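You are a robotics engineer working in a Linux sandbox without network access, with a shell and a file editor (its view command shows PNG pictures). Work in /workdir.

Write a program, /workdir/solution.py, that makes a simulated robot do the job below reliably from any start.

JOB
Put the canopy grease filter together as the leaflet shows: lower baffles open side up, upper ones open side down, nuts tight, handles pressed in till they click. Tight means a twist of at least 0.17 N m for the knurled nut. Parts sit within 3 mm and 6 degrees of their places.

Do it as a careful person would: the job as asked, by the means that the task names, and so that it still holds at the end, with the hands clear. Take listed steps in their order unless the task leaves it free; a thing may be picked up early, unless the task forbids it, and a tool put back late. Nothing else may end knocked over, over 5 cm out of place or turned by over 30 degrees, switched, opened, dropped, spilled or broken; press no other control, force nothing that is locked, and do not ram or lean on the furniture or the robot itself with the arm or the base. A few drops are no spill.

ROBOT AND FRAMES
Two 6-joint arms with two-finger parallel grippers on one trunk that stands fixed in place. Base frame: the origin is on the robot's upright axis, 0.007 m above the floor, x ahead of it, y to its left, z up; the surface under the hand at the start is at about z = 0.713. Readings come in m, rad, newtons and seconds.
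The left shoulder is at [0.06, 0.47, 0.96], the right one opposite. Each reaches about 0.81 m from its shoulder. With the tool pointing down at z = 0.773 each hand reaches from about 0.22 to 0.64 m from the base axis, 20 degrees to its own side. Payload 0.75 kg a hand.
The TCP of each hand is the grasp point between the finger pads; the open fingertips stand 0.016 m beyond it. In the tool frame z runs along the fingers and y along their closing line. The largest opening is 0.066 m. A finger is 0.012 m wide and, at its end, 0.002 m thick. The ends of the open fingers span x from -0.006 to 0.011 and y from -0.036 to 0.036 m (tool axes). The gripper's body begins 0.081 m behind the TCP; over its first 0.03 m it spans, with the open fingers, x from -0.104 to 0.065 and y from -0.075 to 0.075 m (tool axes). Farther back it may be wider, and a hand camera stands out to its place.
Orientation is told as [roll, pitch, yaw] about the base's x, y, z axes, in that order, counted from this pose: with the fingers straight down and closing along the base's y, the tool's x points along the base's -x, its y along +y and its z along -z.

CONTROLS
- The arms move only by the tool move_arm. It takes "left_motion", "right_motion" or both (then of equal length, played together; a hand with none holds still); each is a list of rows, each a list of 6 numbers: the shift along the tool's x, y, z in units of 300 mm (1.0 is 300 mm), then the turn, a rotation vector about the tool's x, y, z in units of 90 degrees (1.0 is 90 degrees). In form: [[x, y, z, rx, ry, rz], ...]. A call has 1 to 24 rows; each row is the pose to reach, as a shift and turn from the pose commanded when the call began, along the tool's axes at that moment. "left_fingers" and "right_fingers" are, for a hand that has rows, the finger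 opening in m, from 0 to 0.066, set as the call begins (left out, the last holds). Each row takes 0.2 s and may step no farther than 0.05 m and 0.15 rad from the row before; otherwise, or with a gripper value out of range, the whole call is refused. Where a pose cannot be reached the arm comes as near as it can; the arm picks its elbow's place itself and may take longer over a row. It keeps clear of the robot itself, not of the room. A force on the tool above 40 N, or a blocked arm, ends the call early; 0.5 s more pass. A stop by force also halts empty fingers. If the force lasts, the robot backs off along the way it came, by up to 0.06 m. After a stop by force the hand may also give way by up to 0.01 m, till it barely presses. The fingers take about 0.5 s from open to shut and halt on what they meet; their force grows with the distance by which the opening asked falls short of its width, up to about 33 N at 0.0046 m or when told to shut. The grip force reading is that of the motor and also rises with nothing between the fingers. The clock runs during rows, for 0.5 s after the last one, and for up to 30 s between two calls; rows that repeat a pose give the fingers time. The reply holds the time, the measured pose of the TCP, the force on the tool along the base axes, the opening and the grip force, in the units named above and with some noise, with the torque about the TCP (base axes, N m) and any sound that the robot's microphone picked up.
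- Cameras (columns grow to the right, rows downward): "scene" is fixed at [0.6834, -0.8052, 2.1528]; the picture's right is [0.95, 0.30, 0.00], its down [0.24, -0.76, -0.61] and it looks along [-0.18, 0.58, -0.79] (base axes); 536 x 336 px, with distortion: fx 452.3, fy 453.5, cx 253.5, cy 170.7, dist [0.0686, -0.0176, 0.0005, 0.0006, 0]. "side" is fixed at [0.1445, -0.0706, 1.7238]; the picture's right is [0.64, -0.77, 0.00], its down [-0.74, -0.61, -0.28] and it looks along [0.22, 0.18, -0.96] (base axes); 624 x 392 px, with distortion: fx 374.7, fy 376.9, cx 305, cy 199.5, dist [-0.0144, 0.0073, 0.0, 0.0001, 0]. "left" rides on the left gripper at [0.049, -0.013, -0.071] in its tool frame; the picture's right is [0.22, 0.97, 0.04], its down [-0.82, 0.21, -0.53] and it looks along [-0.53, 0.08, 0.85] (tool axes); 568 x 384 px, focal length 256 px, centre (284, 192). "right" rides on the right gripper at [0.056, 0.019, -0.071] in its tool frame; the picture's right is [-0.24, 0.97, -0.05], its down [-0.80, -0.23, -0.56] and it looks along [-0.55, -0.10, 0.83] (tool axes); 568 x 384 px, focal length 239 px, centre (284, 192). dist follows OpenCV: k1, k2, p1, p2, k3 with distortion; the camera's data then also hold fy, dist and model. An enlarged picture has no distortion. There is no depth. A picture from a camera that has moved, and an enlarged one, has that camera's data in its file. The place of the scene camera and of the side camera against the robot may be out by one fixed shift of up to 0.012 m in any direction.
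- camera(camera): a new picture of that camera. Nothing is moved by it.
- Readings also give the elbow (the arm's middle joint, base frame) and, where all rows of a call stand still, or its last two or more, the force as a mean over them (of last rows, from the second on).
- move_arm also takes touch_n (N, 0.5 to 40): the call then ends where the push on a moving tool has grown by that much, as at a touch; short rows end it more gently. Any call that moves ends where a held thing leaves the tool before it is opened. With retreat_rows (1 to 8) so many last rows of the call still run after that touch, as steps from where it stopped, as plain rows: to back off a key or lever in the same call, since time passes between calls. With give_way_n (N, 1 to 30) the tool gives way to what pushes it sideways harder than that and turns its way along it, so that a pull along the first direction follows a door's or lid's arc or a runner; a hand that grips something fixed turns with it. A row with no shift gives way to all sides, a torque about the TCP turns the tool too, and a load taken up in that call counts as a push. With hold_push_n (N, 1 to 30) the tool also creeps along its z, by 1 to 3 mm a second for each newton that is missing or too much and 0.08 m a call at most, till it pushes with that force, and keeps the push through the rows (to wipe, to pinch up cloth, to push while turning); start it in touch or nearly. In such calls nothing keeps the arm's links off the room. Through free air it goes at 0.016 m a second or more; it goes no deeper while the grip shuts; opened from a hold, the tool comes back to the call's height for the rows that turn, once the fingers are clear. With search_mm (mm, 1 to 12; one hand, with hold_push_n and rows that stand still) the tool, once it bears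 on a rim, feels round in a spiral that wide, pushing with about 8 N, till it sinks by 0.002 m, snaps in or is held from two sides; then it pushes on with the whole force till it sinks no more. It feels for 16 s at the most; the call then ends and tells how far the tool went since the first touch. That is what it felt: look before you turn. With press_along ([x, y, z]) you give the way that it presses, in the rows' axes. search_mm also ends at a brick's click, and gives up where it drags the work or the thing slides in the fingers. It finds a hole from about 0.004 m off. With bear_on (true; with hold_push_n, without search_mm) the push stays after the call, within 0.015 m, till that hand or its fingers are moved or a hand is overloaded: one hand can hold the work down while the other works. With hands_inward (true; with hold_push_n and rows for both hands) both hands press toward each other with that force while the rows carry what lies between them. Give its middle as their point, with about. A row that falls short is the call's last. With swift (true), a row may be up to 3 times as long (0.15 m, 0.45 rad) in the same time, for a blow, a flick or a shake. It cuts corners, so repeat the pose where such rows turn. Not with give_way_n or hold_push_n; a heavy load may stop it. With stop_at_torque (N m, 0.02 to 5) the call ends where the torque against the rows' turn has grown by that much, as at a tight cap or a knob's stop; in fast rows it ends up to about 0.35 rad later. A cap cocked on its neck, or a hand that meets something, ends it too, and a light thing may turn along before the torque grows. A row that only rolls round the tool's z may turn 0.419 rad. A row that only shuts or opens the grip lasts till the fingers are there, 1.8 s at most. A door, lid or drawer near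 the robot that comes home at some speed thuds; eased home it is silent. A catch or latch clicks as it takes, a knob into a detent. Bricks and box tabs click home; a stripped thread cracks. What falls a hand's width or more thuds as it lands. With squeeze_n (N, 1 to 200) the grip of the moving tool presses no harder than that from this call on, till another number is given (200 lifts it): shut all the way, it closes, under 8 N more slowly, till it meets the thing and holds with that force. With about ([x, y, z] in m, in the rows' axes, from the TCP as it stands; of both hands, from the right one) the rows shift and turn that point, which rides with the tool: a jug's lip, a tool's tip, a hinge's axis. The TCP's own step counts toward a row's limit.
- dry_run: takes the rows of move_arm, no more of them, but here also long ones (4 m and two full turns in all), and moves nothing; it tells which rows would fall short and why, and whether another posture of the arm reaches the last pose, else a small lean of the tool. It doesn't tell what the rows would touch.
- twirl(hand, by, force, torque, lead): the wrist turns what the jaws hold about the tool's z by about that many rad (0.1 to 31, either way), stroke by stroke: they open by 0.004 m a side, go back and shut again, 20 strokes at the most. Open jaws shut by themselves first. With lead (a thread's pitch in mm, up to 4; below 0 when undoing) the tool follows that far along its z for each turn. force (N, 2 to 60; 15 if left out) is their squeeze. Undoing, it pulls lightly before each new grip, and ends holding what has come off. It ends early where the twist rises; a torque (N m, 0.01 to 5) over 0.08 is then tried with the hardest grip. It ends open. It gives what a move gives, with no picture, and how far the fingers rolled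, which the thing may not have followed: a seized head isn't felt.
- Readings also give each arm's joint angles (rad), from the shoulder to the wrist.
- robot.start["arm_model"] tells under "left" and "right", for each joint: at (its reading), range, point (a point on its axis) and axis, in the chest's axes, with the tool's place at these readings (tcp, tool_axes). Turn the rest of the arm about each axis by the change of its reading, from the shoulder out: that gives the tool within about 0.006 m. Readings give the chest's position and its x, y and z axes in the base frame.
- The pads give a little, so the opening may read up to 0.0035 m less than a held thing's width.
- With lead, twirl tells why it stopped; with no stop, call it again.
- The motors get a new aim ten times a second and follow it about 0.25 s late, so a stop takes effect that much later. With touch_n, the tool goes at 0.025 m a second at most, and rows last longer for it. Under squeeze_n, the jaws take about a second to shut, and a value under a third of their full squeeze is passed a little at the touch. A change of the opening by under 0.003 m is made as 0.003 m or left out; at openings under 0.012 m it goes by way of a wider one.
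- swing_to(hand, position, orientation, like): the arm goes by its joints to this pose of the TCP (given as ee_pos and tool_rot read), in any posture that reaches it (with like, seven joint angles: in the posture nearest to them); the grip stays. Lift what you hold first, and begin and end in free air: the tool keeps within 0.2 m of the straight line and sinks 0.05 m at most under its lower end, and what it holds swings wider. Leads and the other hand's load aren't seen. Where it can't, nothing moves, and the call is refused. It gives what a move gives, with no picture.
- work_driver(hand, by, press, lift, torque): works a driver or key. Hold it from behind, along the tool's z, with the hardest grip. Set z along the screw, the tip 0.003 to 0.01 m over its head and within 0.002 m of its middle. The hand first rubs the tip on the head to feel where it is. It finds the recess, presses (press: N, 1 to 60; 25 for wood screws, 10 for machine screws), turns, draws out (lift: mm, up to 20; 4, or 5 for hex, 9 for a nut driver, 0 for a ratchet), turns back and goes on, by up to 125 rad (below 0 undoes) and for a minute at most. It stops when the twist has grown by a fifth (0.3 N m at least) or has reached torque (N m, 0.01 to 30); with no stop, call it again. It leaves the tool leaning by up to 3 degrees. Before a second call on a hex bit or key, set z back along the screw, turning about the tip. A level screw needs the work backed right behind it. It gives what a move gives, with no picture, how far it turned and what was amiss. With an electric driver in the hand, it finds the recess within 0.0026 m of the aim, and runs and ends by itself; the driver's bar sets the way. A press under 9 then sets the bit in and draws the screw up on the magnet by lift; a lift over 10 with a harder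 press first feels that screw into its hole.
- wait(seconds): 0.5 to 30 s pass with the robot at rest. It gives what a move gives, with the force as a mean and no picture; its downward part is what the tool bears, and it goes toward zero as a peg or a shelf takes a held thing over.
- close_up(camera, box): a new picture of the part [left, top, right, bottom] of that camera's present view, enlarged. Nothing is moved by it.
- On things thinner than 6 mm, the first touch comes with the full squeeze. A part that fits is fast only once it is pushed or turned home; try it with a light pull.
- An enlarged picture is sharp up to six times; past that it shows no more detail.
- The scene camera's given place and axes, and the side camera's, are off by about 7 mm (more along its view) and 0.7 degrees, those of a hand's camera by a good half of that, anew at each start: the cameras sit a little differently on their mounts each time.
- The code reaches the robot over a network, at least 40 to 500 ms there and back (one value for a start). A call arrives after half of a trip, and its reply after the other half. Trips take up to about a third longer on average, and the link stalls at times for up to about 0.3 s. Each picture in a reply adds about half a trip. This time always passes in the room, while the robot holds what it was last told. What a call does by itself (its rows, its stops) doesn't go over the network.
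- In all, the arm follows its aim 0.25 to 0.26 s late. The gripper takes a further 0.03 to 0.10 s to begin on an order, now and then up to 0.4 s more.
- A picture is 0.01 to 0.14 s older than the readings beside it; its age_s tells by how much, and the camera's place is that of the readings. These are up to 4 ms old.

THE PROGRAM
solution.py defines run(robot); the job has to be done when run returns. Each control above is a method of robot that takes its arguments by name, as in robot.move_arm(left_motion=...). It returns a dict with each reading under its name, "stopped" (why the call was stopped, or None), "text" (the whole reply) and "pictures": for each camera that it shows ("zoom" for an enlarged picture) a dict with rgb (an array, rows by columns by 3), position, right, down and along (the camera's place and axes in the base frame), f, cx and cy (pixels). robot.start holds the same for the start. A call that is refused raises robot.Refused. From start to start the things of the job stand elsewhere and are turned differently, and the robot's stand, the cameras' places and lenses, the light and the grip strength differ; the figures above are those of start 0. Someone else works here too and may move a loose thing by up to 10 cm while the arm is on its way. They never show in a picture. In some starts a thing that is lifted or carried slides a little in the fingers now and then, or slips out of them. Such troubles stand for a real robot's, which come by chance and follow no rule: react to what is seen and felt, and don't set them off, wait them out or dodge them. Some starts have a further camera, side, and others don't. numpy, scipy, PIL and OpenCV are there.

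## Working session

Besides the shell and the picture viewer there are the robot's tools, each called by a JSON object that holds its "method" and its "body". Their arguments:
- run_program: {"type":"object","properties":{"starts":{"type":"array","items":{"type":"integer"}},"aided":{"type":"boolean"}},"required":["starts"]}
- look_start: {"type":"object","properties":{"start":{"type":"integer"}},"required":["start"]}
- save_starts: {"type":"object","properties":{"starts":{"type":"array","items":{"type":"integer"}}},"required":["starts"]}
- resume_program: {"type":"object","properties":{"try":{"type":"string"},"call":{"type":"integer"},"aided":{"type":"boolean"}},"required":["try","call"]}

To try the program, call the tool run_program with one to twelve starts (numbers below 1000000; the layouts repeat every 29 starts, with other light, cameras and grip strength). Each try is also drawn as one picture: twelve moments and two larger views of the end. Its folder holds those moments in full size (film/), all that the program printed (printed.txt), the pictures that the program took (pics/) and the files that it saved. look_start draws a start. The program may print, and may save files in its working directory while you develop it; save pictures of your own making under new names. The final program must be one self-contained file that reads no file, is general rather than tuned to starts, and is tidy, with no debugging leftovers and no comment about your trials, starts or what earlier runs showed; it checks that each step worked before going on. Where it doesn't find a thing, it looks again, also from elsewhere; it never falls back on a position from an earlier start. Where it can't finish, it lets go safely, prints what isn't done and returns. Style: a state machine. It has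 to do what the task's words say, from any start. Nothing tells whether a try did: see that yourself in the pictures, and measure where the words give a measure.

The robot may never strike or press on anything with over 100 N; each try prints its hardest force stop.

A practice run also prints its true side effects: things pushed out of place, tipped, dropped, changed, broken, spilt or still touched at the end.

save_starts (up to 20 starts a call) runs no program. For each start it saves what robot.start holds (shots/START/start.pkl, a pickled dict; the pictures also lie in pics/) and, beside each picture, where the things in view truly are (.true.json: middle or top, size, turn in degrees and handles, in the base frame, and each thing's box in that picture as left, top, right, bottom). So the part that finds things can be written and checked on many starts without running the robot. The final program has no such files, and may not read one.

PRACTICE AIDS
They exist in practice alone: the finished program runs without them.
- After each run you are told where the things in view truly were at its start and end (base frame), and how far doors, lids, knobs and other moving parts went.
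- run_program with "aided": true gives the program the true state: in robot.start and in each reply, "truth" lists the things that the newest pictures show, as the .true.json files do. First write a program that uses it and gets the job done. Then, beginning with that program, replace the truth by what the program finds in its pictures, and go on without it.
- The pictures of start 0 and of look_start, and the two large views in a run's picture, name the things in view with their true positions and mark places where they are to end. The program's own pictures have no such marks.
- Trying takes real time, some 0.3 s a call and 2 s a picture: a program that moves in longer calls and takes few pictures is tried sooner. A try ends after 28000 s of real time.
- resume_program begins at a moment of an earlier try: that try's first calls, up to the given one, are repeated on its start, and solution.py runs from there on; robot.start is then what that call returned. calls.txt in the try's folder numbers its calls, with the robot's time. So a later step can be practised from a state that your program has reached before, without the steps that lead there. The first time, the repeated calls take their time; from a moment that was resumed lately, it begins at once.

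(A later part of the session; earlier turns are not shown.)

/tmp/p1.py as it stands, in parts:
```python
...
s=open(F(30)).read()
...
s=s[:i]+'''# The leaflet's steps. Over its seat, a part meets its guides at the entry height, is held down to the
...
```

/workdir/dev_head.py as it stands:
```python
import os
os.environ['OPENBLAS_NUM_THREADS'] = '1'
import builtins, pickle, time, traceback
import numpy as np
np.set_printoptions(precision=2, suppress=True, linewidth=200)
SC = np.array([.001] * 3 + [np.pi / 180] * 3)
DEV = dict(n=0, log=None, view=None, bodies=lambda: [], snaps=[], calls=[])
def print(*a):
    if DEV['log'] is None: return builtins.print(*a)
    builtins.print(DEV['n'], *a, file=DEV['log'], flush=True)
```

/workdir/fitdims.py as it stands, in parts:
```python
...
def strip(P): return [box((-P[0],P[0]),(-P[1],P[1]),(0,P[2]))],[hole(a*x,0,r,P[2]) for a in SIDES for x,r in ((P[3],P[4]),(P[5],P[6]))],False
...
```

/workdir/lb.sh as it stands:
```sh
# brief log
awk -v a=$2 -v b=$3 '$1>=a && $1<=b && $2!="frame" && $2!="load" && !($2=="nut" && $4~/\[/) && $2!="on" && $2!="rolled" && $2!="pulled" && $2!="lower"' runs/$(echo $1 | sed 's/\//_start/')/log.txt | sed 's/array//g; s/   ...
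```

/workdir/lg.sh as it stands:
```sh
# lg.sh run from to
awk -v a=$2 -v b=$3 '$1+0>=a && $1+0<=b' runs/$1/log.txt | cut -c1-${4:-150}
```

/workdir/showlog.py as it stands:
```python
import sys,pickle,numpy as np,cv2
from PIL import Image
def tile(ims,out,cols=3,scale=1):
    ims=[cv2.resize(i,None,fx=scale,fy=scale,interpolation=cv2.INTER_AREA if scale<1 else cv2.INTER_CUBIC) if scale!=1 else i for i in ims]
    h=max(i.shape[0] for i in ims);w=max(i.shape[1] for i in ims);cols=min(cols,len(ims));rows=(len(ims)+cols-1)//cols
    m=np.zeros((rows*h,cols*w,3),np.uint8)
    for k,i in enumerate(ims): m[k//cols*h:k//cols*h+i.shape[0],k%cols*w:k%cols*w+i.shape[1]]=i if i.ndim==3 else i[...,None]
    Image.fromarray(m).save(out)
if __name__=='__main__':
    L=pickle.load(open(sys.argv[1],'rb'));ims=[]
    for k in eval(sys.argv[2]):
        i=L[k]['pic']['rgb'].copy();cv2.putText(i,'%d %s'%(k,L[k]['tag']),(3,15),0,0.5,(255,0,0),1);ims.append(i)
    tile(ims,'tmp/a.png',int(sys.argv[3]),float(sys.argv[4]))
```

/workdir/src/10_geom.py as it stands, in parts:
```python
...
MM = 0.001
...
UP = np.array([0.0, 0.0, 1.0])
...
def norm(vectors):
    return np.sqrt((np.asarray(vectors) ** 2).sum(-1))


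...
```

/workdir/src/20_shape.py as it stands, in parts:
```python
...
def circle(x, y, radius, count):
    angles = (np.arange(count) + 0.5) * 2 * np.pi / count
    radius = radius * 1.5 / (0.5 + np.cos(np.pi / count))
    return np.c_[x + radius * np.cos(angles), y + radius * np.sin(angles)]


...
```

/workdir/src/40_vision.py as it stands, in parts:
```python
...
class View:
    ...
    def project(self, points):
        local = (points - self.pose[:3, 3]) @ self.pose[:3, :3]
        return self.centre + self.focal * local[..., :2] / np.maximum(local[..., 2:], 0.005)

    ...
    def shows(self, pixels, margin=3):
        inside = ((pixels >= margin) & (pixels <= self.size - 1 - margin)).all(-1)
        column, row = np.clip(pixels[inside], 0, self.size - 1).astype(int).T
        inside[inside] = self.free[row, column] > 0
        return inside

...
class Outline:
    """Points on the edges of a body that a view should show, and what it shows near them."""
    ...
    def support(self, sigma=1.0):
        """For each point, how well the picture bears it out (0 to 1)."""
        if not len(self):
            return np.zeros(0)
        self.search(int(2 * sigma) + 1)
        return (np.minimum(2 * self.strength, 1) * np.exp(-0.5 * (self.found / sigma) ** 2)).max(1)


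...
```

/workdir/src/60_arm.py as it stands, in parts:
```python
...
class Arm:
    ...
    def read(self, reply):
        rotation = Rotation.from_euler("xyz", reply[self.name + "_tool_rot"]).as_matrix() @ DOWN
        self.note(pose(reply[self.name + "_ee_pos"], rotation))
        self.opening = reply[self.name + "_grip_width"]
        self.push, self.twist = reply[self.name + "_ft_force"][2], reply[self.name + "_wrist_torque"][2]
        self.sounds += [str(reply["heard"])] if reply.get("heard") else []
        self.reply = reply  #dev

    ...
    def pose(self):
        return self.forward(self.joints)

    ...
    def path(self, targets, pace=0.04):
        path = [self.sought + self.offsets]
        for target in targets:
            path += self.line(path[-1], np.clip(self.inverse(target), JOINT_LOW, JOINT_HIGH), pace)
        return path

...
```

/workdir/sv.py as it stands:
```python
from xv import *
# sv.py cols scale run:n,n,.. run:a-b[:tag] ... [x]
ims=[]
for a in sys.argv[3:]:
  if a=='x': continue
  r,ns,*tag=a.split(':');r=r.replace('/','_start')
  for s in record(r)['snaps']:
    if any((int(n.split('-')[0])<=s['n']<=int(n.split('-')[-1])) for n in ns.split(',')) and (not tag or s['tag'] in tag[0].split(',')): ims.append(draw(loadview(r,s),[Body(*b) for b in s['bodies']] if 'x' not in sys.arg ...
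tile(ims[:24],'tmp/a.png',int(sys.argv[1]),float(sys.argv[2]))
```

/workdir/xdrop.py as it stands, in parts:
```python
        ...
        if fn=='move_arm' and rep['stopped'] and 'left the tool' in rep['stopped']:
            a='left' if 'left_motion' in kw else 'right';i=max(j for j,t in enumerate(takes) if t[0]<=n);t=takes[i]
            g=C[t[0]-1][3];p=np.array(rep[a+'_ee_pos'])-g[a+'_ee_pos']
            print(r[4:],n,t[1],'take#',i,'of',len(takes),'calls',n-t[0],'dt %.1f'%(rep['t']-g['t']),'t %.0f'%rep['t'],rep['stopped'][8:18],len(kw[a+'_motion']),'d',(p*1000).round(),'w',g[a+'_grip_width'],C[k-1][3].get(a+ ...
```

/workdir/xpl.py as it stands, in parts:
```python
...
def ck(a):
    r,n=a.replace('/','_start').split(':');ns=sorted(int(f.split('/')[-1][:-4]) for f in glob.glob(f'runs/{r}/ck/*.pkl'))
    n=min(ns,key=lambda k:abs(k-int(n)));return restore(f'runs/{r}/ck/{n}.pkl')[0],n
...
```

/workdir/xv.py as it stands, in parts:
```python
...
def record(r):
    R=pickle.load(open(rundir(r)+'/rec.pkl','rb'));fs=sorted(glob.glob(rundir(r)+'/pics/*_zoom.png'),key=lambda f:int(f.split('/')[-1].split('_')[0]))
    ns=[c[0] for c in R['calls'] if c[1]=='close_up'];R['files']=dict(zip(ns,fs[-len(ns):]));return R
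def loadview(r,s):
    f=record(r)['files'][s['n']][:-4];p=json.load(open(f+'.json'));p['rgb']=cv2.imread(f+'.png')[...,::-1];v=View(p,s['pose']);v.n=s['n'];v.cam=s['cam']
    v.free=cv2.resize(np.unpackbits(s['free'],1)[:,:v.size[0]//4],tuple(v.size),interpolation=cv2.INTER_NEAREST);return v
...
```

View /workdir/tmp/a.png

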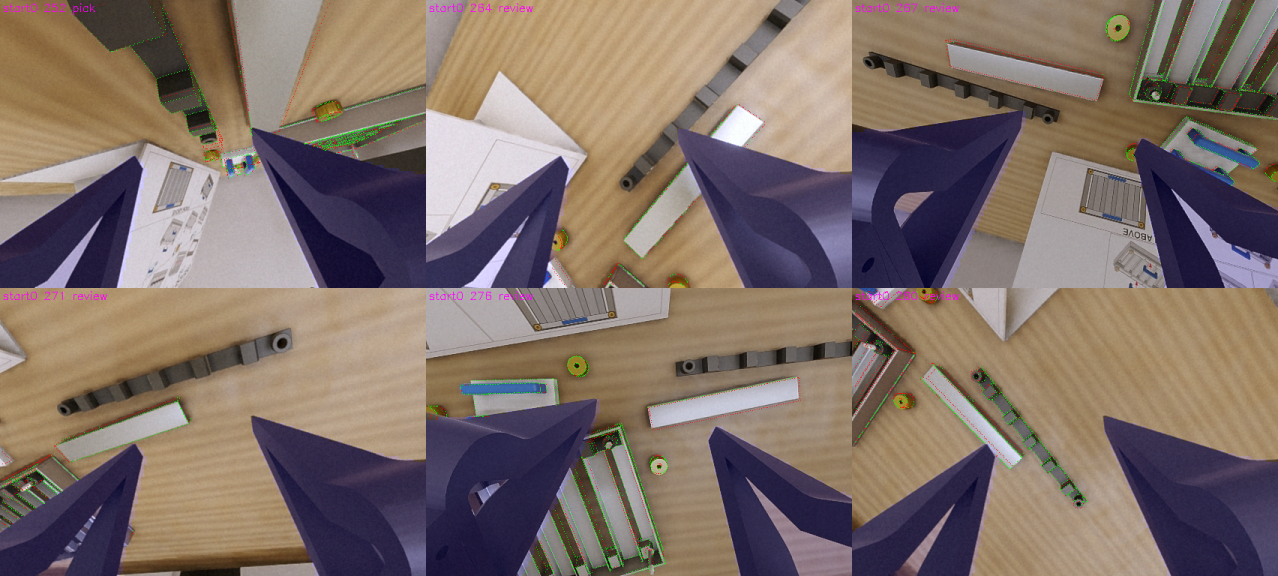

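```bash
cd /workdir && sh lb.sh 028/8 880 1123 120 | grep -v "^[0-9]* *in \|sink\|follow\|review\| tip "; sh lb.sh 028/4 590 660 120 | grep -v "^[0-9]* *in \|sink\|follow\|review"
```

```text
883 < move_arm stopped in row 21 (left hand): the torque grew by the amount asked; the com 
894 tight [0.22 0.21 0.27 0.27] 0.05 0.0225
896 == fetch handles 1.18 left [0.63 0.18] [ 0. 0. 20.21] [ 0.34 -0. -0.94]
898 confirm handle 0.84 [-0.31 0.19 -0.76 0.07 2.67 -0.45]
904 take left handle room 15.8 (0, ([0.77, 1.56])) (2, ([2.4 , 6.31])) w 0.0 -2.5 [ 3.97 -0.67 13.74 -0.41 -1.07 -0.12]
905 Setback: the handle is not between the fingers
917 guesses [0. 0. 0. 0.]
917 found handle [670.4 170.26 17.19] -92 [-0.09 -0.06 -0.99]
917 handle 0.57/0.34 | 0.46
917 == fetch handles 2.42 left [0.7 0.52] [ 0. 0. 19.47] [ 0. 0.14 -0.99]
919 confirm handle 0.75 [ 0.72 2.94 -0.1 -0.09 -0.29 -0.29]
924 take left handle room 15.8 (0, ([1.85, 0.35])) (2, ([0.85, 0.73])) w 11.0 0.8 [-0.37 -0.64 -0.74 0.07 -0.07 0.06]
948 Setback: the handle does not click
949 spot 600 0.3 [0.55 0.23]
964 guesses [0. 0. 0. 0.]
964 found handle [539.96 234.74 5.21] -94 [ 0.02 1. -0.01]
964 handle 0.67 | 0.51
964 == fetch handles 8.69 left [0.54 0.23] [ 0. -3.03 22.5 ] [ 0. -0.99 0.14]
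966 confirm handle 0.54 [ 0.35 -0.15 -0.58 0.12 0.02 -1.08]
973 take left handle room 7.9 (1, ([1.72, 0.68])) (2, ([2.12, 1.87])) w 10.7 -0.4 [ 1.19 -0.96 1.26 -0.19 -0.33 0.05]
975 spot 600 1.54 [0.59 0.33]
982 == fetch handles 1.11 left [0.59 0.34] [-35. 0.3 1.11] [ 0. -0.78 -0.63]
985 confirm handle 0.59 [-0.33 -0.55 -0.24 0.01 0.03 -1.25]
991 take left handle room 11.9 (0, ([1.79, 0.02])) (2, ([1.21, 0.71])) w 10.7 -1.0 [-0.86 -0.54 0.41 0.02 0.08 0.2 ]
1022 inspect 0.57 144 [-0.47 -0.19 0.63 -0.54 -0.22 2.71] -0.4597569090716885
1024 confirm handle 0.65 [-0.96 1.12 0.71 0.36 0.62 0.14]
1027 take left handle room 15.8 (0, ([0.36, 0.56])) (0, ([0.19, 0.91])) w 10.7 6.8 [ 0.23 0.02 -1.31 -0.23 -0.17 0.23]
1030 < move_arm snap
1033 == fetch handles 14.47 left [0.67 0.17] [ 0. 0. 22.28] [ 0.34 -0.34 0.88]
1036 confirm handle 0.53 [ 0.73 2.23 -0.74 -1.27 -2.31 -0.42]
1040 take left handle room 5.6 (1, ([0.99, 0.22])) (0, ([0.14, 0.6 ])) w 11.0 2.9 [ 1.74 -0.56 0.32 -0.05 -0.54 -0.17]
1042 Setback: the handle does not show in the fingers
1043 spot 600 0.44 [0.66 0.28]
1059 guesses [0 0]
1059 found handle [659.9 284.43 13.34] -57 [ 0.02 -0.21 0.98]
1059 handle 0.50 | 0.40
1059 == fetch handles 1.55 left [0.66 0.28] [ 0. 0. 20.85] [ 0.47 -0. -0.88]
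1061 confirm handle 0.44 [-0.84 0.92 -1.66 0.43 -0.43 0.33]
1061 Setback: the handle is not where it was
1074 guesses [0. 0.]
1074 found handle [658.19 283.53 11.51] 123 [-0.01 -0.03 1. ]
1074 handle 0.52 | 0.42
1074 == fetch handles 0.67 left [0.66 0.28] [ 0. 0. 20.21] [-0.34 0. -0.94]
1076 confirm handle 0.59 [ 0.34 0.99 -1.2 0.34 -0.29 0.28]
1082 take left handle room 15.8 (1, ([1.19, 2.59])) (2, ([1.1 , 1.19])) w 0.0 -4.3 [-0.28 0.53 1.07 0.01 -0.15 0.25]
1083 Setback: the handle is not between the fingers
1095 guesses [0 0]
1095 found handle [657.79 283.53 10.77] -57 [-0.01 0.02 1. ]
1095 handle 0.56 | 0.19/0.37
1095 == fetch handles 0.72 left [0.66 0.28] [ 0. 0. 20.21] [ 0.34 -0. -0.94]
1097 confirm handle 0.74 [ 0.97 0.35 -2.18 0.03 -0.4 -0.18]
1104 take left handle room 15.8 (1, ([0.81, 0.13])) (2, ([0.91, 2.59])) w 0.0 1.6 [-1.93 -1.21 -0.71 -0.12 0.18 -0.12]
1105 Setback: the handle is not between the fingers
1120 guesses [0 0]
1120 found handle [658.79 284.07 15.19] 121 [-0.05 0.22 0.97]
1120 handle 0.47 | 0.40
1120 == fetch handles 1.62 left [0.66 0.28] [ 0. 0. 20.85] [-0.47 0. -0.88]
1123 confirm handle 0.37 [ 1.42 -0.93 -1.85 0.44 0.21 2.17]
1123 Setback: the handle is not where it was
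1123 Not done: 1 of the handles
591 confirm handle 0.62 [ 0.13 -0.92 -3.35 2.64 3.97 0.19]
596 take left handle room 2.1 (2, ([0.64, 0.28])) (0, ([ 5.63, 12.5 ])) w 0.0 11.1 [ 5.29 0.54 12.08 -0.06 -0.98 -0.13]
597 Setback: the handle is not between the fingers
611 found handle [601.77 463.33 8.11] -60 [-0.12 -0.99 -0.09]
611 handle 0.64/0.41 | 0.44/0.37
611 == clear handle 2.0010920518069377
614 confirm handle 0.63 [-0.38 -0.82 -1.55 0.37 1.01 -0.25]
622 take left handle room 3.2 (4, ([0.1 , 0.92])) (1, ([5.61, 8.5 ])) w 8.1 16.1 [ 5.13 3.02 10.33 0.19 -1.31 0.2 ]
623 < move_arm stopped in row 5 (left hand): the held thing left the tool; the commanded p 
623 Setback: the handle has slipped out of the fingers
636 found handle [612.44 466.6 9.17] 106 [ 0.02 0.9 -0.43]
636 handle 0.70 | 0.36
636 == fetch clamp strips 4.51 left [0.58 0.43] [10. 0. 2.71] [-0.34 0. -0.94]
638 confirm strip 0.94 [-0.42 -0.56 0.06 0.14 -0.84 -0.02]
642 take left strip room 9.1 (1, ([0.72, 0.6 ])) (0, ([0.65, 0.03])) w 17.0 3.8 [ 0.72 -0.24 -0.15 0.25 -0.31 -0.05]
659 inspect 0.84 187 [-0.45 0.18 5.97 0.14 0.19 4.42] 0.9241344876971732
659 Setback: the strip does not lie in its seat
```

```bash
cd /workdir && python sv.py 4 0.62 028/8:898,908-917,935-946,1036-1042,1061,1076
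```

```text
(no output)
```

View /workdir/tmp/a.png

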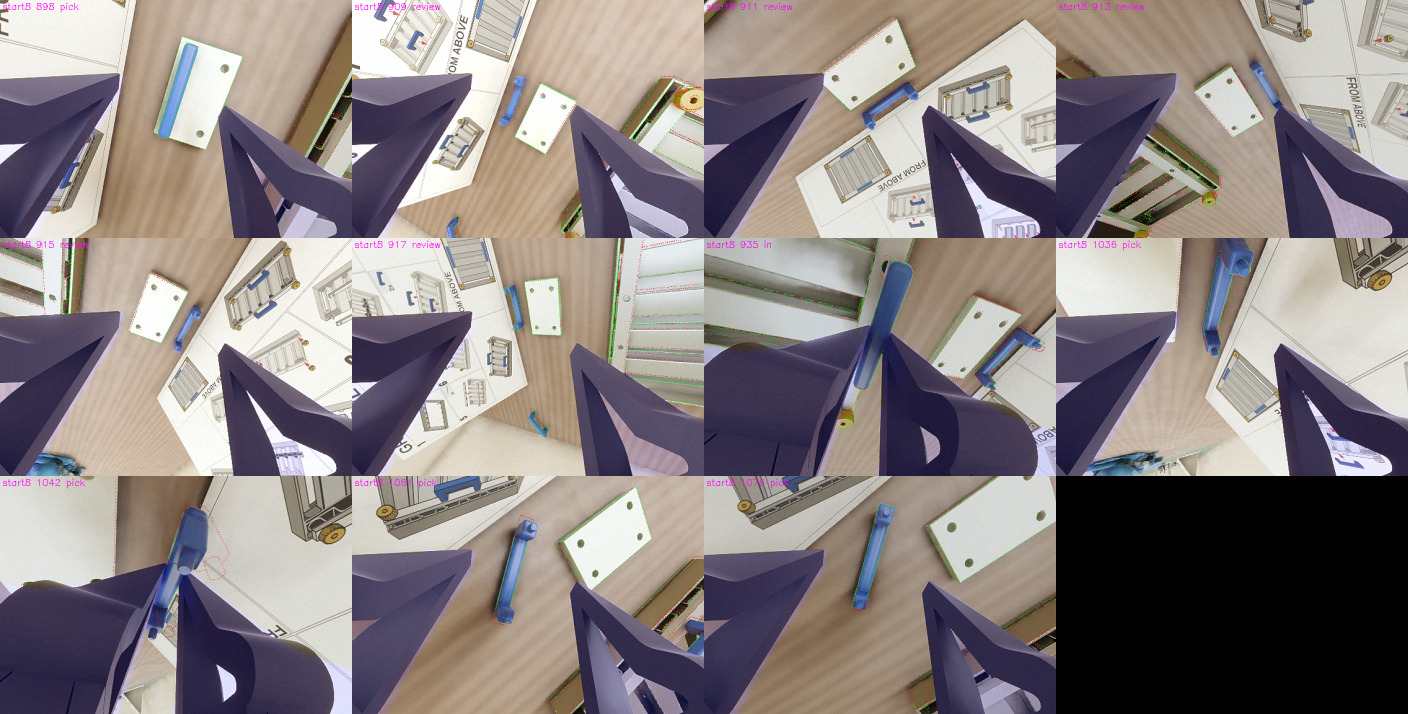

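```bash
cd /workdir && cat xck.py xv.py | head -60; cat > xcalls.py <<'E'
from xck import *
r,ab=sys.argv[1].replace('/','_start').split(':');a,b=map(int,ab.split('-'))
for n,name,kw,rep in record(r)['calls']:
    if a<=n<=b and name!='close_up':
        h='left' if 'left_motion' in kw else 'right'
        print(n,h[0],len(kw[h+'_motion']),(np.array(kw[h+'_motion'][-1])*np.repeat([300,90],3)).round(1),{k:round(v,4) for k,v in kw.items() if 'motion' not in k},(np.array(rep[h+'_ee_pos'])*1000).round(1),'F',rep[h+'_ft_force'],'w',round(rep[h+'_grip_width']*1000,1))
E
python xcalls.py 028/8:897-905; sh lg.sh 028_start8 924 948 140
```

```text
from xv import *
class Proxy: pass
exec(open('e0.py').read().split('def begin')[0])
def brief(J):
    T=J.table
    print('level',T.level,'frame',T.frame.pose[:3,3],heading(T.frame.pose)/DEG)
    for b in T.parts: print(b.kind,b.middle/MM,round(heading(b.pose)/DEG),b.upright,'reach',[round(norm((b.middle-a.shoulder)[:2]),3) for a in J.arms])
    for a in SIDES:
        for b in SIDES:
            p=apply(T.frame.pose,np.array([a*85,b*125,49])*MM);print('stud',p/MM,[round(norm((p-x.shoulder)[:2]),3) for x in J.arms])
if __name__=='__main__':
    J,s=restore(sys.argv[1]);brief(J)
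import glob,sys
for f in ['dev_head.py']+sorted(glob.glob('src/*.py')): exec(compile(open(f).read(),f,'exec'))
import json
from showlog import tile
def rundir(r): return sorted(glob.glob(f'runs/{r}*' if '_' not in str(r) else f'runs/{r}'))[-1]
import functools
@functools.lru_cache(4)
def record(r):
    R=pickle.load(open(rundir(r)+'/rec.pkl','rb'));fs=sorted(glob.glob(rundir(r)+'/pics/*_zoom.png'),key=lambda f:int(f.split('/')[-1].split('_')[0]))
    ns=[c[0] for c in R['calls'] if c[1]=='close_up'];R['files']=dict(zip(ns,fs[-len(ns):]));return R
def loadview(r,s):
    f=record(r)['files'][s['n']][:-4];p=json.load(open(f+'.json'));p['rgb']=cv2.imread(f+'.png')[...,::-1];v=View(p,s['pose']);v.n=s['n'];v.cam=s['cam']
    v.free=cv2.resize(np.unpackbits(s['free'],1)[:,:v.size[0]//4],tuple(v.size),interpolation=cv2.INTER_NEAREST);return v
def draw(view,bodies,text='',s=1,labels=None):
    im=cv2.resize(view.rgb,None,fx=s,fy=s,interpolation=cv2.INTER_CUBIC)
    fr=cv2.resize(view.free,None,fx=s,fy=s,interpolation=cv2.INTER_NEAREST)
    im[(fr==0)]=np.minimum(im[fr==0].astype(int)+[0,0,40],255)
    for k,b in enumerate(bodies):
        o=Outline(view,b,bodies,3.0)
        for p,g in zip(o.pixels,o.support()):
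            x,y=((p+.5)*s).astype(int);im[y:y+1,x:x+1]=(0,255,0) if g>.5 else (255,0,0)
        if labels and len(o): cv2.putText(im,labels[k],tuple((o.pixels.mean(0)*s).astype(int).tolist()),0,0.4,(0,0,255),1)
    cv2.putText(im,text,(3,15),0,0.5,(255,0,255),1);return im
897 l 8 [ -40.9 -175.3   47.     0.8   19.6   27.9] {'left_fingers': 0.066} [628.3 186.6 811.4] F [-15.4, 5.9, 0.5] w 66.0
899 l 3 [-8.3  2.8 21.9 -2.9  0.1 -0.9] {'left_fingers': 0.022} [628.7 187.  786.6] F [-15.3, 5.6, 2.1] w 22.0
900 l 3 [-3.8  0.3 11.6  0.3  0.1  0.4] {} [630.2 186.4 778. ] F [-5.8, 2.3, 1.3] w 22.0
901 l 2 [ 0.5 -2.6 -1.2  0.5  0.2  0.4] {} [631.3 185.  776.3] F [4.5, -2.5, 2.0] w 22.0
902 l 2 [-2.1  0.9 -0.2 -0.3 -0.5 -0.5] {} [631.4 187.6 775.5] F [-15.3, 4.8, 1.0] w 22.0
903 l 2 [ 11.5  -8.9 -24.9   2.3   0.8   0.8] {} [631.5 187.2 776.7] F [-2.5, 1.9, -3.5] w 22.0
904 l 1 [0. 0. 0. 0. 0. 0.] {'left_fingers': 0.0} [633.1 186.9 782.9] F [-0.6, 0.5, -2.5] w 0.0
905 l 1 [0. 0. 0. 0. 0. 0.] {'left_fingers': 0.012} [633.1 186.9 782.9] F [-1.5, 0.7, -2.3] w 12.0
924 take left handle room 15.8 (0, array([1.85, 0.35])) (2, array([0.85, 0.73])) w 11.0 0.8 [-0.37 -0.64 -0.74  0.07 -0.07  0.06]
926 load [0.6  0.59] 260 [ 0.12 -0.73 -0.09  0.04 -0.03 -0.01]
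928 frame 0.77 602 [-0.31  1.46  0.2  -0.11  0.04  0.08] [-0.19 -0.38  0.19  0.01 -0.02 -0.19] [  0.84 119.  ]
930 load [0.65 0.6 ] 262 [-0.05 -0.05 -0.07  0.02 -0.01 -0.02]
930 frame 0.7 597 [ 0.17 -0.02 -0.2  -0.04 -0.03  0.21] [-0.14 -0.27 -0.05  0.01 -0.01 -0.17] [ 0.74 92.  ]
934 lower [0.26 7.91 0.6  0.87 3.35 0.8 ] [0.2  0.66 5.55 0.14 0.66 5.44] 8.8
935 load [0.63 0.6 ] 262 [ 0.02  0.04  0.    0.02 -0.02 -0.05]
935    in [0.74 0.38 5.48 0.57 0.38 5.58]
936 [] tip [87.78 -3.45 67.79] F [2.8, -2.2, -2.3] T [0.1, 0.18, 0.0] w 0.0107 33.4 roll 0.98
937 [] tip [88.84 -4.01 67.93] F [-1.4, 0.8, 5.4] T [0.22, -0.13, 0.02] w 0.0107 32.6 roll 0.97
938 [] tip [88.93 -4.1  67.65] F [2.2, -0.5, 14.3] T [-0.12, 0.19, -0.02] w 0.0107 32.6 roll 0.97
939 [] tip [88.84 -4.11 67.68] F [4.0, -1.3, 16.1] T [0.24, 0.18, 0.05] w 0.0107 33.4 roll 0.97
940 [] tip [88.56 -4.06 67.42] F [6.3, -3.3, 15.9] T [0.29, 0.07, 0.08] w 0.0107 32.6 roll 0.97
941 [] tip [88.48 -4.09 67.46] F [5.4, -2.3, 18.0] T [0.28, 0.09, 0.07] w 0.0107 32.8 roll 0.96
942 [] tip [88.5  -4.08 67.37] F [3.8, -1.7, 20.3] T [0.27, 0.12, 0.01] w 0.0107 32.7 roll 0.96
943 [] tip [88.49 -4.12 67.41] F [2.8, -0.9, 23.8] T [0.25, 0.14, 0.0] w 0.0107 33.2 roll 0.96
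944 [] tip [88.43 -4.21 67.31] F [2.0, -0.1, 25.4] T [0.25, 0.15, 0.03] w 0.0107 32.6 roll 0.96
945 [] tip [88.5  -4.21 67.33] F [1.2, -0.2, 27.8] T [0.24, 0.17, 0.02] w 0.0107 33.2 roll 0.96
946 [] tip [88.69 -4.22 67.27] F [0.3, 0.6, 30.9] T [0.28, 0.27, 0.04] w 0.0107 33.0 roll 0.95
947 [] tip [88.79 -4.35 67.21] F [0.3, 1.4, 34.7] T [0.27, 0.23, 0.0] w 0.0107 33.7 roll 0.95
948 Setback: the handle does not click
```

```bash
cd /workdir && cat > /tmp/a.py <<'E'
import sys;sys.path.insert(0,'.')
from xpl import *
J,n=ck('028/8:896');a=J.left
for n,name,kw,rep in record('028_start8')['calls']:
    if 897<=n<=906 and name!='close_up':
        a.read(rep);print(n,rep['left_joint angles'],a.readings.round(3).tolist(),a.pose[:3,3]/MM, rep['text'].split('\n')[0][:150])
E
python /tmp/a.py
```

```text
897 [0.375, 1.089, 0.0, 0.642, 0.302, 1.201, 1.763] [-0.376, 1.088, 0.643, -0.301, 1.201, -1.762] [632.57 186.67 813.84] t: 1489.7
899 [0.37, 1.206, 0.0, 0.489, 0.311, 1.286, 1.775] [-0.369, 1.205, 0.489, -0.31, 1.287, -1.777] [632.94 186.89 789.  ] t: 1491.4
900 [0.37, 1.223, 0.0, 0.482, 0.311, 1.269, 1.77] [-0.37, 1.223, 0.482, -0.31, 1.27, -1.771] [634.48 186.34 780.4 ] t: 1492.7
901 [0.37, 1.23, 0.0, 0.475, 0.318, 1.264, 1.754] [-0.37, 1.227, 0.481, -0.317, 1.26, -1.754] [635.61 184.99 778.75] t: 1493.8
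902 [0.368, 1.239, 0.0, 0.456, 0.309, 1.281, 1.766] [-0.368, 1.239, 0.456, -0.307, 1.281, -1.769] [635.65 187.52 777.89] t: 1494.9
903 [0.368, 1.241, 0.0, 0.45, 0.309, 1.285, 1.765] [-0.368, 1.238, 0.456, -0.31, 1.282, -1.765] [635.76 187.13 779.11] t: 1496.0
904 [0.368, 1.227, 0.0, 0.457, 0.311, 1.279, 1.763] [-0.367, 1.225, 0.461, -0.311, 1.279, -1.764] [637.35 186.86 785.34] t: 1497.2
905 [0.368, 1.229, 0.0, 0.457, 0.311, 1.279, 1.763] [-0.367, 1.225, 0.461, -0.311, 1.279, -1.764] [637.35 186.86 785.34] t: 1498.3
906 [0.368, 1.229, 0.0, 0.457, 0.311, 1.279, 1.763] [-0.367, 1.225, 0.461, -0.311, 1.279, -1.764] [637.35 186.86 785.34] t: 1499.6
```

```bash
cd /workdir && sh lb.sh 028/11 335 425 110 | grep -v "^[0-9]* *in \|sink\|follow\|review\|guesses"; sh lb.sh 028/5 310 560 110 | grep -v "^[0-9]* *in \|sink\|follow\|review\|guesses\|confirm" | head -40; python sv.py 4 0.62 028/4:591,609,614 028/11:383-393,401-410 028/5:318-330,363,388-393
```

```text
335 == fetch upper baffles 1.2 left [ 0.31 -0.06] [0. 0. 5.3] [0.17 0. 0.98]
338 confirm baffle 0.3 [-0.34 -0.33 -0.15 0.05 -0.02 -0.57]
338 Setback: the baffle is not where it was
353 found baffle [306.73 -57.78 3.07] 128 [-0. -0.02 -1. ]
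353 baffle 0.88/0.42 | 0.55
353 == fetch upper baffles 1.19 left [ 0.31 -0.06] [0. 0. 5.3] [-0.17 -0. 0.98]
356 confirm baffle 0.89 [ 1.15 -0.17 -1.91 0.41 -1.47 -0.08]
360 take left baffle room 15.8 (0, ([1.99, 1.26])) (1, ([1.1 , 0.34])) w 29.4 2.3 [-0.61 -1.28 -0.32 -0.15 0.1
371 inspect 0.89 137 [ 0.18 -0.5 0.35 0.23 -0.46 -4.17] 1.0087605688362964
371 == clear handle 0.0
373 confirm handle 0.72 [-3.1 2.26 2.43 0.51 -0.3 -0.25]
380 take left handle room 15.8 (1, ([0.63, 2.77])) (2, ([2.03, 1.5 ])) w 11.1 0.7 [ 0.45 0.6 -1.89 0.1 -0.02 -
382 spot 600 0.45 [0.45 0.33]
387 == clear handle 0.0
389 confirm handle 0.5 [-5.18 1.24 0. 0.03 0.03 -5.6 ]
392 take left handle room 15.8 (0, ([1.16, 0.02])) (0, ([0.79, 0.14])) w 0.0 2.6 [ 0.73 -1.42 0.07 -0.3 -0.11 
393 Setback: the handle is not between the fingers
403 confirm block 0.51 [-2.4 0.26 -0.59 -0.04 -0.16 0.03]
403 confirm handle 0.32 [2.7 0.56 2.12 1.14 0.3 0.58]
403 found handle [447.49 340.06 5.42] -171 [-0. 1. 0.03]
403 found handle [568.94 342.83 29.42] 90 [ 0.01 -0.13 0.99]
403 handle 0.70 0.63 | 0.49/0.42
403 == clear handle 0.0
406 confirm handle 0.73 [-0.07 0.96 0.78 -2.58 -1.12 0.36]
411 < move_arm stopped in row 1 (left hand): the force on the tool passed its limit at 40 
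411 Setback: the left arm stopped in row 1 (left hand): the force on the tool passed its limit at 40 N (the re
424 found handle [444.31 339.73 5.15] -171 [ 0.01 1. -0. ]
424 handle 0.73 | 0.55
424 == clear handle 0.0
310 take left baffle room 15.8 (1, ([1.6 , 0.49])) (2, ([0.8 , 0.94])) w 29.4 0.2 [ 0.9 0.16 -0.84 0.12 -0.05 
313 < move_arm stopped in row 4 (left hand): the held thing left the tool; the commanded p 
313 Setback: the baffle has slipped out of the fingers
326 found handle [560.76 465.11 28.19] 3 [-0.23 -0.07 0.97]
326 handle 0.55/0.32 | 0.32/0.35
326 found baffle [379.42 525.12 5.54] 159 [-0. -0. -1.]
326 baffle 0.88 | 0.72
326 == fetch upper baffles 0.9 left [0.38 0.53] [ 0. 0. 10.3] [0. 0. 1.]
332 take left baffle room 15.8 (0, ([0.9 , 1.42])) (0, ([1.09, 0.89])) w 29.4 4.7 [ 0.87 -0.5 0.87 -0.08 -0.3 
344 inspect 0.66 134 [-0.01 0.79 1.89 -0.01 0.81 1.54] -0.31330966910211977
344 == fetch upper baffles 2.06 left [0.4 0.4] [0. 0. 5.3] [0. 0. 1.]
350 take left baffle room 7.7 (1, ([0.46, 0.63])) (0, ([0.45, 0.75])) w 29.4 3.9 [-0.06 -0.4 0.65 -0.13 -0.11 
361 inspect 0.78 136 [ 0.17 -0.25 0.74 0.21 -0.27 -3.28] 0.1758284532154786
361 == fetch upper baffles 0.9 left [0.44 0.44] [ 0. 0. 10.3] [0. 0. 1.]
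363 Setback: the baffle is not where it was
375 baffle 0.58 | 0.40/0.32
385 found baffle [469.4 240.11 26.26] 1 [ 0. 0. -1.]
385 baffle 0.63 | 0.63
385 flip [0.47 0.24 0.76] [0.78 0.3 0.38 0.59 0.79]
391 == clear baffle 0.5379688389550804
398 take left baffle room 9.3 (1, ([0.66, 1.3 ])) (1, ([1.07, 0.06])) w 0.0 2.6 [ 0.26 -0.34 -1.74 -0.17 0.09 
399 Setback: the baffle is not between the fingers
411 found baffle [806.36 78.01 7.19] 163 [0. 0. 1.]
411 baffle 0.60 | 0.53
420 == fetch upper baffles 2.87 left [0.51 0.56] [0. 0. 5.3] [0.34 0. 0.94]
428 take left baffle room 6.5 (0, ([0.9 , 1.43])) (2, ([1.62, 1.33])) w 29.4 -1.4 [-1.14 -0.62 -1.02 -0.09 0.2
439 inspect 0.85 233 [ 0.26 0.27 1.47 0.29 0.01 -1.78] -1.8539944245255593
439 Setback: there is no part left for the upper baffles
454 flip [0.81 0.08 0.74] [0.01]
454 Setback: no hand can get at the baffle
465 baffle 0.54 | 0.53
482 baffle 0.54 | 0.52
510 found handle [562.66 427.89 29.22] 4 [-0.18 -0.19 0.97]
510 handle 0.71/0.46 | 0.34
510 baffle 0.52 | 0.52
541 baffle 0.60/0.36 | 0.58/0.35
541 Setback: there is no part left for the upper baffles
553 found baffle [812.15 41.25 7.03] -3 [ 0. -0. 1.]
553 baffle 0.65 | 0.47
557 flip [0.81 0.04 0.74] [0.02]
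```

View /workdir/tmp/a.png

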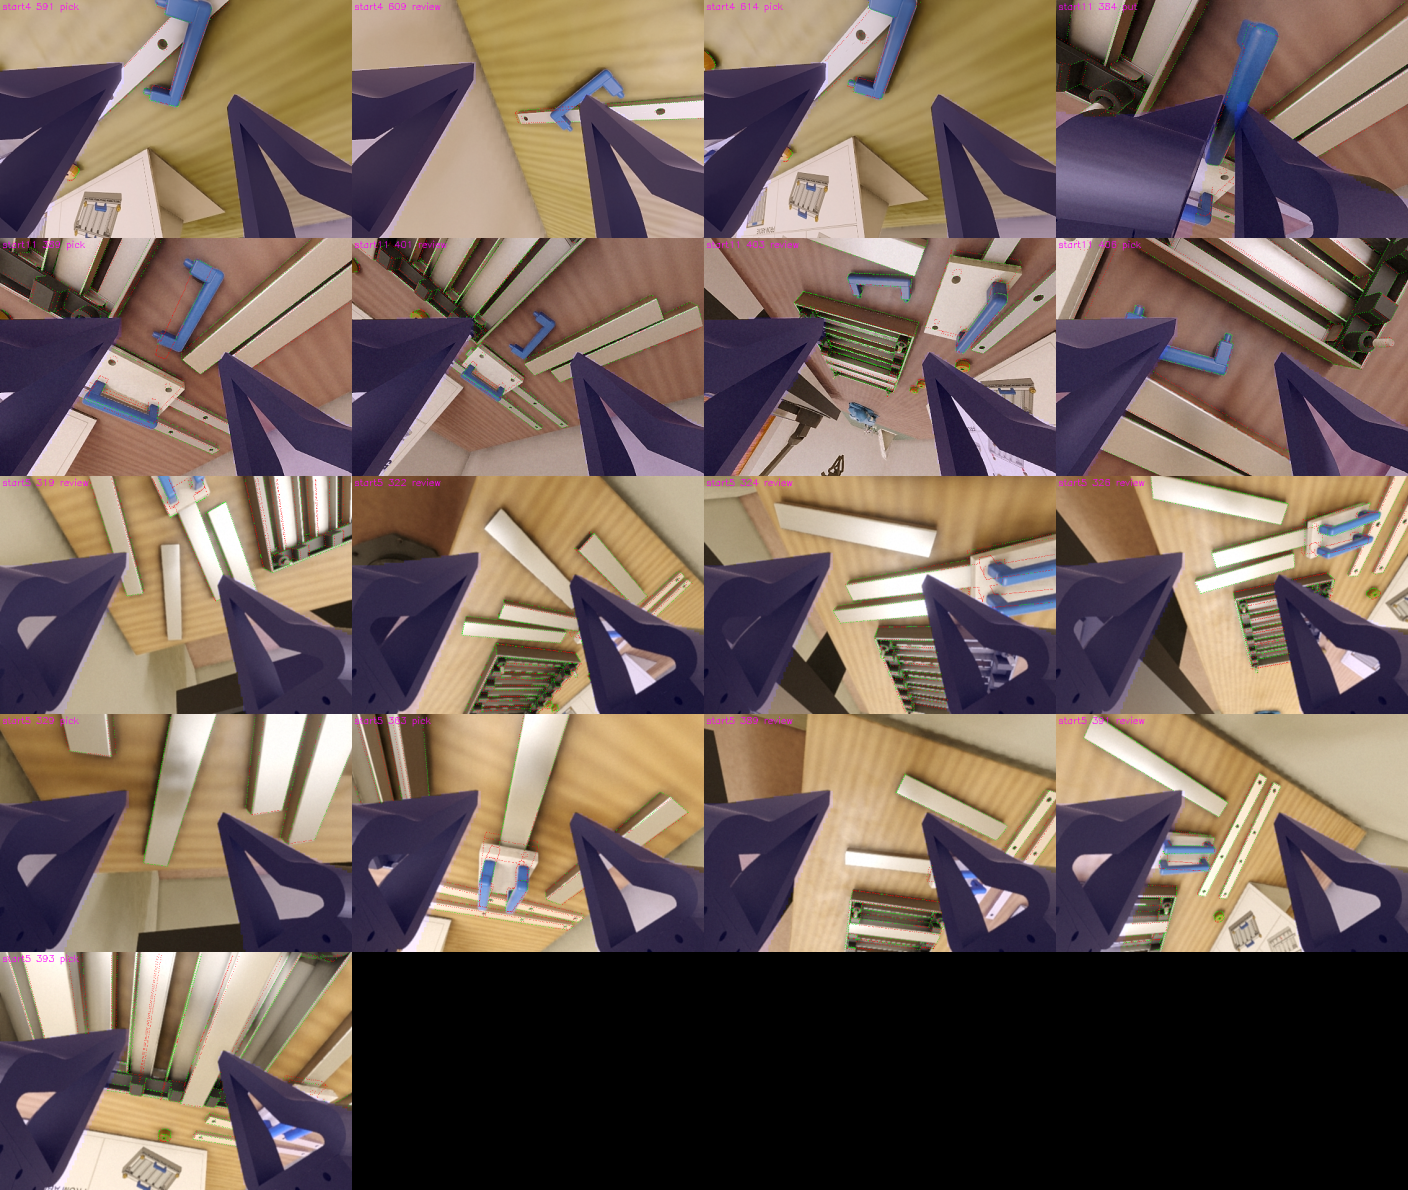

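```bash
cd /workdir && cat > /tmp/a.py <<'E'
import sys,glob,re
for d in sorted(glob.glob('runs/02[4-8]_*')):
    L=open(d+'/log.txt').read().split('\n');out=[];cur=None
    for l in L:
        w=l.split()
        if len(w)>3 and w[1]=='take':
            cur=[w[3][0]+w[0]] if w[3]=='nut' else None
            if cur: out.append(cur)
        elif cur is not None and len(w)>2 and w[1]=='load' and len(cur)<4:
            v=[float(x) for x in l.split('[')[-1].strip(']').split()];cur.append('(%.1f,%.1f)'%(v[0],v[2]))
        elif cur is not None and 'left the tool' in l: cur.append('DROP@%s:%s'%(w[0],w[6]))
    if any('DROP' in c[-1] for c in out): print(d[5:],' | '.join(' '.join(c) for c in out[:12]))
E
python /tmp/a.py; python xcalls.py 028/6:503-506;python xcalls.py 028/6:574-577; python xcalls.py 028/6:695-698; python xcalls.py 028/6:846-849
```

```text
024_start7 n619 (0.3,-0.4) (0.1,-0.9) (0.2,0.2) | n708 (-0.5,-0.9) (0.1,0.3) (-0.3,0.4) | n813 (0.7,-0.5) (0.1,0.2) | n830 (0.6,-1.0) (-0.0,0.3) (1.2,0.6) DROP@897:1 DROP@897:in | n972 (-2.2,-0.5) (-0.1,-0.2) | n990 (-0.0,-0.5) (-0.1,0.1) (0.5,4.2) | n1049 (0.1,-0.2) (0.2,-0.2) (0.4,6.8) | n1107 (0.6,-1.2) (-0.0,0.1) (0.8,4.9) | n1171 (0.6,-0.1) (-0.2,-0.0) (-0.0,5.7)
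027_start7 n9 (0.6,-1.2) (-0.0,-2.8) (-0.2,0.3) | n35 (0.7,0.1) (0.1,0.1) (0.3,-0.0) DROP@167:1
028_start1 n219 (0.9,0.6) (-0.1,-0.1) | n235 (0.6,-0.5) (0.1,-0.0) | n251 (0.4,-0.1) (-0.0,0.0) | n268 (1.0,-0.1) (0.1,-0.1) | n284 (0.9,-0.2) (0.1,-0.4) | n303 (1.1,-1.4) DROP@306:5 | n356
028_start13 n503 (0.7,-0.2) (0.2,-0.3) (0.3,-0.1) | n589 (0.9,0.0) (0.2,-0.6) (0.4,-0.3) | n678 (0.4,0.2) (0.0,0.2) | n694 DROP@695:4 | n717 (2.3,2.4) (-0.2,-0.3) | n731 (-0.4,-0.1) DROP@734:4 | n805 (-0.7,-0.2) (-0.3,-0.4) | n821 (0.3,-0.3) (0.1,-0.2) | n836 (0.7,-0.2) (0.2,-0.3) (-0.0,0.2) | n916 | n1142
028_start15 n469 (0.1,0.0) (0.5,-1.2) (0.0,-0.1) | n502 (1.3,-1.3) (-0.0,0.1) (-0.1,0.0) | n594 (0.5,-0.3) DROP@597:6 | n623 (3.4,-4.2) (-0.7,1.1) | n642 (2.7,-3.9) (-0.1,-0.1) | n656 (2.7,-4.1) (-0.9,0.5) | n674 (1.2,-3.3) (0.1,0.1) | n691 (2.4,-4.1) (0.6,-1.4) | n704 (2.2,-4.9) (0.0,-0.0) | n719 (-0.8,-0.4) (1.0,-0.2) (-1.8,-0.6) | n810 (2.0,-1.4) (-0.4,-0.4) (1.2,-0.1) | n902 (-0.2,-1.1) (-0.0,0.2)
028_start6 n503 (0.0,-0.4) DROP@506:7 | n527 (2.4,0.2) (0.3,-0.2) | n544 (1.8,-2.2) (0.0,-0.1) | n558 (1.5,-2.6) (-0.0,0.1) | n576 DROP@577:4 | n600 (-0.1,-2.1) (0.0,0.1) (-0.0,-0.1) | n694 (0.6,-2.4) DROP@698:7 | n726 (-1.3,3.1) (0.0,0.1) | n746 (-1.4,2.1) (0.5,-1.6) | n763 (0.6,1.3) (-0.1,-0.7) | n781 (0.3,0.2) (-0.0,0.1) | n797 (-0.7,2.2) (0.2,-1.2)
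503 l 1 [0. 0. 0. 0. 0. 0.] {'left_fingers': 0.0} [619.1 226.5 733.7] F [11.2, -4.9, -0.8] w 22.4
504 l 4 [ 12.    0.8 -29.   -0.3   0.6  -0.1] {} [620.1 226.3 758.4] F [11.9, -7.0, -4.9] w 22.4
506 l 7 [-84.2 -99.8   3.2   6.1  -1.2 -12.5] {} [558.5 326.5 752.9] F [-0.8, 1.7, 0.6] w 0.0
574 l 4 [ 7.3  6.4 37.7 -1.6  0.5  0.3] {} [573.1 264.8 735.7] F [-6.1, 3.1, 2.9] w 33.8
575 l 2 [ 2.6  3.1  2.6 -0.6  0.5  0.4] {} [571.9 264.1 734.2] F [2.7, -1.4, 2.1] w 33.8
576 l 1 [0. 0. 0. 0. 0. 0.] {'left_fingers': 0.0} [571.8 264.2 733.7] F [4.6, -3.3, 4.8] w 22.0
577 l 4 [ -7.6  -6.9 -46.1   2.3  -0.7   0.1] {} [572.1 262.7 756.3] F [6.8, -3.6, -0.3] w 0.0
695 l 4 [ -2.7  -7.  -48.2   1.6  -1.7   0.3] {} [570.2 264.4 754.9] F [-1.3, 0.5, -5.9] w 22.4
696 l 2 [-6.7 -1.1 -8.1  0.6 -1.1  0.4] {} [575.9 265.1 762.3] F [-1.0, 0.1, -4.5] w 22.4
698 l 18 [ 202.8   76.5  -31.8   -3.8   -1.  -109. ] {} [417.1 298.9 788.3] F [-1.4, 0.4, -0.6] w 0.0
846 l 1 [0. 0. 0. 0. 0. 0.] {'left_fingers': 0.0} [270.4 125.2 734. ] F [3.2, -4.9, 0.1] w 22.0
847 l 4 [ -0.8   0.6 -26.2   0.   -0.1   0.1] {} [270.7 125.1 756.7] F [4.2, -6.5, -5.7] w 22.0
849 l 5 [-4.7  1.2 24.8 -0.6  2.2  6.2] {} [276.  125.7 755.5] F [-0.4, 1.0, -0.9] w 0.0
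```

```bash
cd /workdir && for s in 1 6 13 15 3; do grep -h "found nut" runs/028_start$s/log.txt | sed "s/^/$s: /; s/  */ /g"; done; cat t36.py
```

```text
1: 348 found nut [662.6 52.21 19.49] 164 [-0.8 -0.02 -0.6 ]
1: 372 found nut [618.47 40.47 6.26] 155 [ 0. -0. 1.]
6: 519 found nut [479.5 252.67 34.64] -63 [-0.65 -0.36 -0.67]
6: 591 found nut [548.49 288.5 5.88] 71 [ 0. -0. 1.]
6: 591 found nut [572.71 263.56 5.98] 18 [ 0. -0. 1.]
6: 719 found nut [519.98 266.46 3.84] 134 [-0.51 -0.02 -0.86]
6: 861 found nut [258.94 111.53 5.77] -43 [0. 0. 1.]
6: 981 found nut [568.18 300.62 4.75] 26 [0. 0. 1.]
13: 710 found nut [366.89 -4.99 8.13] -20 [ 0.02 0.03 -1. ]
13: 795 found nut [643.72 123.53 55.19] -27 [0. 0.93 0.37]
13: 1134 found nut [637.85 328.92 40.01] 74 [0.01 0.8 0.6 ]
13: 1214 found nut [626.55 81.96 13.84] 35 [-0.8 0.3 0.51]
15: 492 found nut [547.8 283.06 5. ] -70 [-0. 0. 1.]
15: 611 found nut [539.5 230.35 3.46] -170 [-0.29 -0.07 0.95]
3: 644 found nut [382.88 392.62 6.38] -122 [ 0.02 -0.01 -1. ]
from xck import *
r='028_start13';J,_=restore(f'runs/{r}/ck/908.pkl');T=J.table
V={s['n']:loadview(r,s) for s in record(r)['snaps'] if 737<=s['n']<=1143}
# triangulate
A=0;b=0
for n,p in ((738,(534-375,135)),(740,(959-750,102)),(742,(1300-1125,115)),(745,(201,391-253))):
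    d=unit(V[n].rays(np.array(p)/.66));M=np.eye(3)-np.outer(d,d);A=A+M;b=b+M@V[n].pose[:3,3]
P=np.linalg.solve(A,b);print(P-T.level*UP)
L=sorted([v for v in V.values() if v.shows(v.project(P[None]),20)[0]],key=lambda v:norm(v.pose[:3,3]-P)/v.focal)
ims=[]
for v in L[:10]:
    k=v.focal/((P-v.pose[:3,3])@v.pose[:3,2])*.02;c=v.project(P);s=150/k
    im=cv2.warpAffine(v.rgb,np.array([[s,0,150-s*c[0]],[0,s,150-s*c[1]]]),(300,300),flags=cv2.INTER_CUBIC);cv2.putText(im,str(v.n),(3,15),0,.5,(255,0,255));ims.append(im)
tile(ims,'tmp/a.png',5,1)
```

```bash
cd /workdir && cat > xcrop.py <<'E'
from xpl import *
def crops(r,a,b,P,count=5,half=.02,size=220,bodies=()):
    V=[loadview(r,s) for s in record(r)['snaps'] if a<=s['n']<=b]
    return vcrops(V,P,count,half,size,bodies)
def vcrops(V,P,count=5,half=.02,size=220,bodies=(),text=''):
    L=sorted([v for v in V if v.shows(v.project(P[None]),10)[0]],key=lambda v:norm(v.pose[:3,3]-P)/v.focal)
    ims=[]
    for v in L[:count]:
        k=v.focal/((P-v.pose[:3,3])@v.pose[:3,2])*half;c=v.project(P);h=size/2;s=h/k
        im=cv2.warpAffine(v.rgb,np.array([[s,0,h-s*c[0]],[0,s,h-s*c[1]]]),(size,size),flags=cv2.INTER_CUBIC);cv2.putText(im,str(v.n)+' '+text,(3,15),0,.45,(255,0,255));ims.append(im)
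        for b in bodies:
            o=Outline(v,b,bodies,1.0)
            for p,g in zip(o.pixels,o.support()): cv2.circle(im,tuple(((p-c)*s+h).astype(int).tolist()),1,(0,255,0) if g>.5 else (255,0,0),-1)
    return ims+[np.zeros((size,size,3),np.uint8)]*(count-len(ims))
if __name__=='__main__':
    ims=[]
    for r,a,b,P in (('6',507,530,(479.5,252.7,34)),('6',700,727,(520,266.5,6)),('15',598,622,(539.5,230.3,6)),('13',696,716,(366.9,-5,6))):
        J,_=ck('028/%s:%d'%(r,a));ims+=crops('028_start'+r,a,b,np.array(P)*MM+J.table.level*UP,6)
    tile(ims,'tmp/a.png',6,1)
E
python xcrop.py
```

```text
(no output)
```

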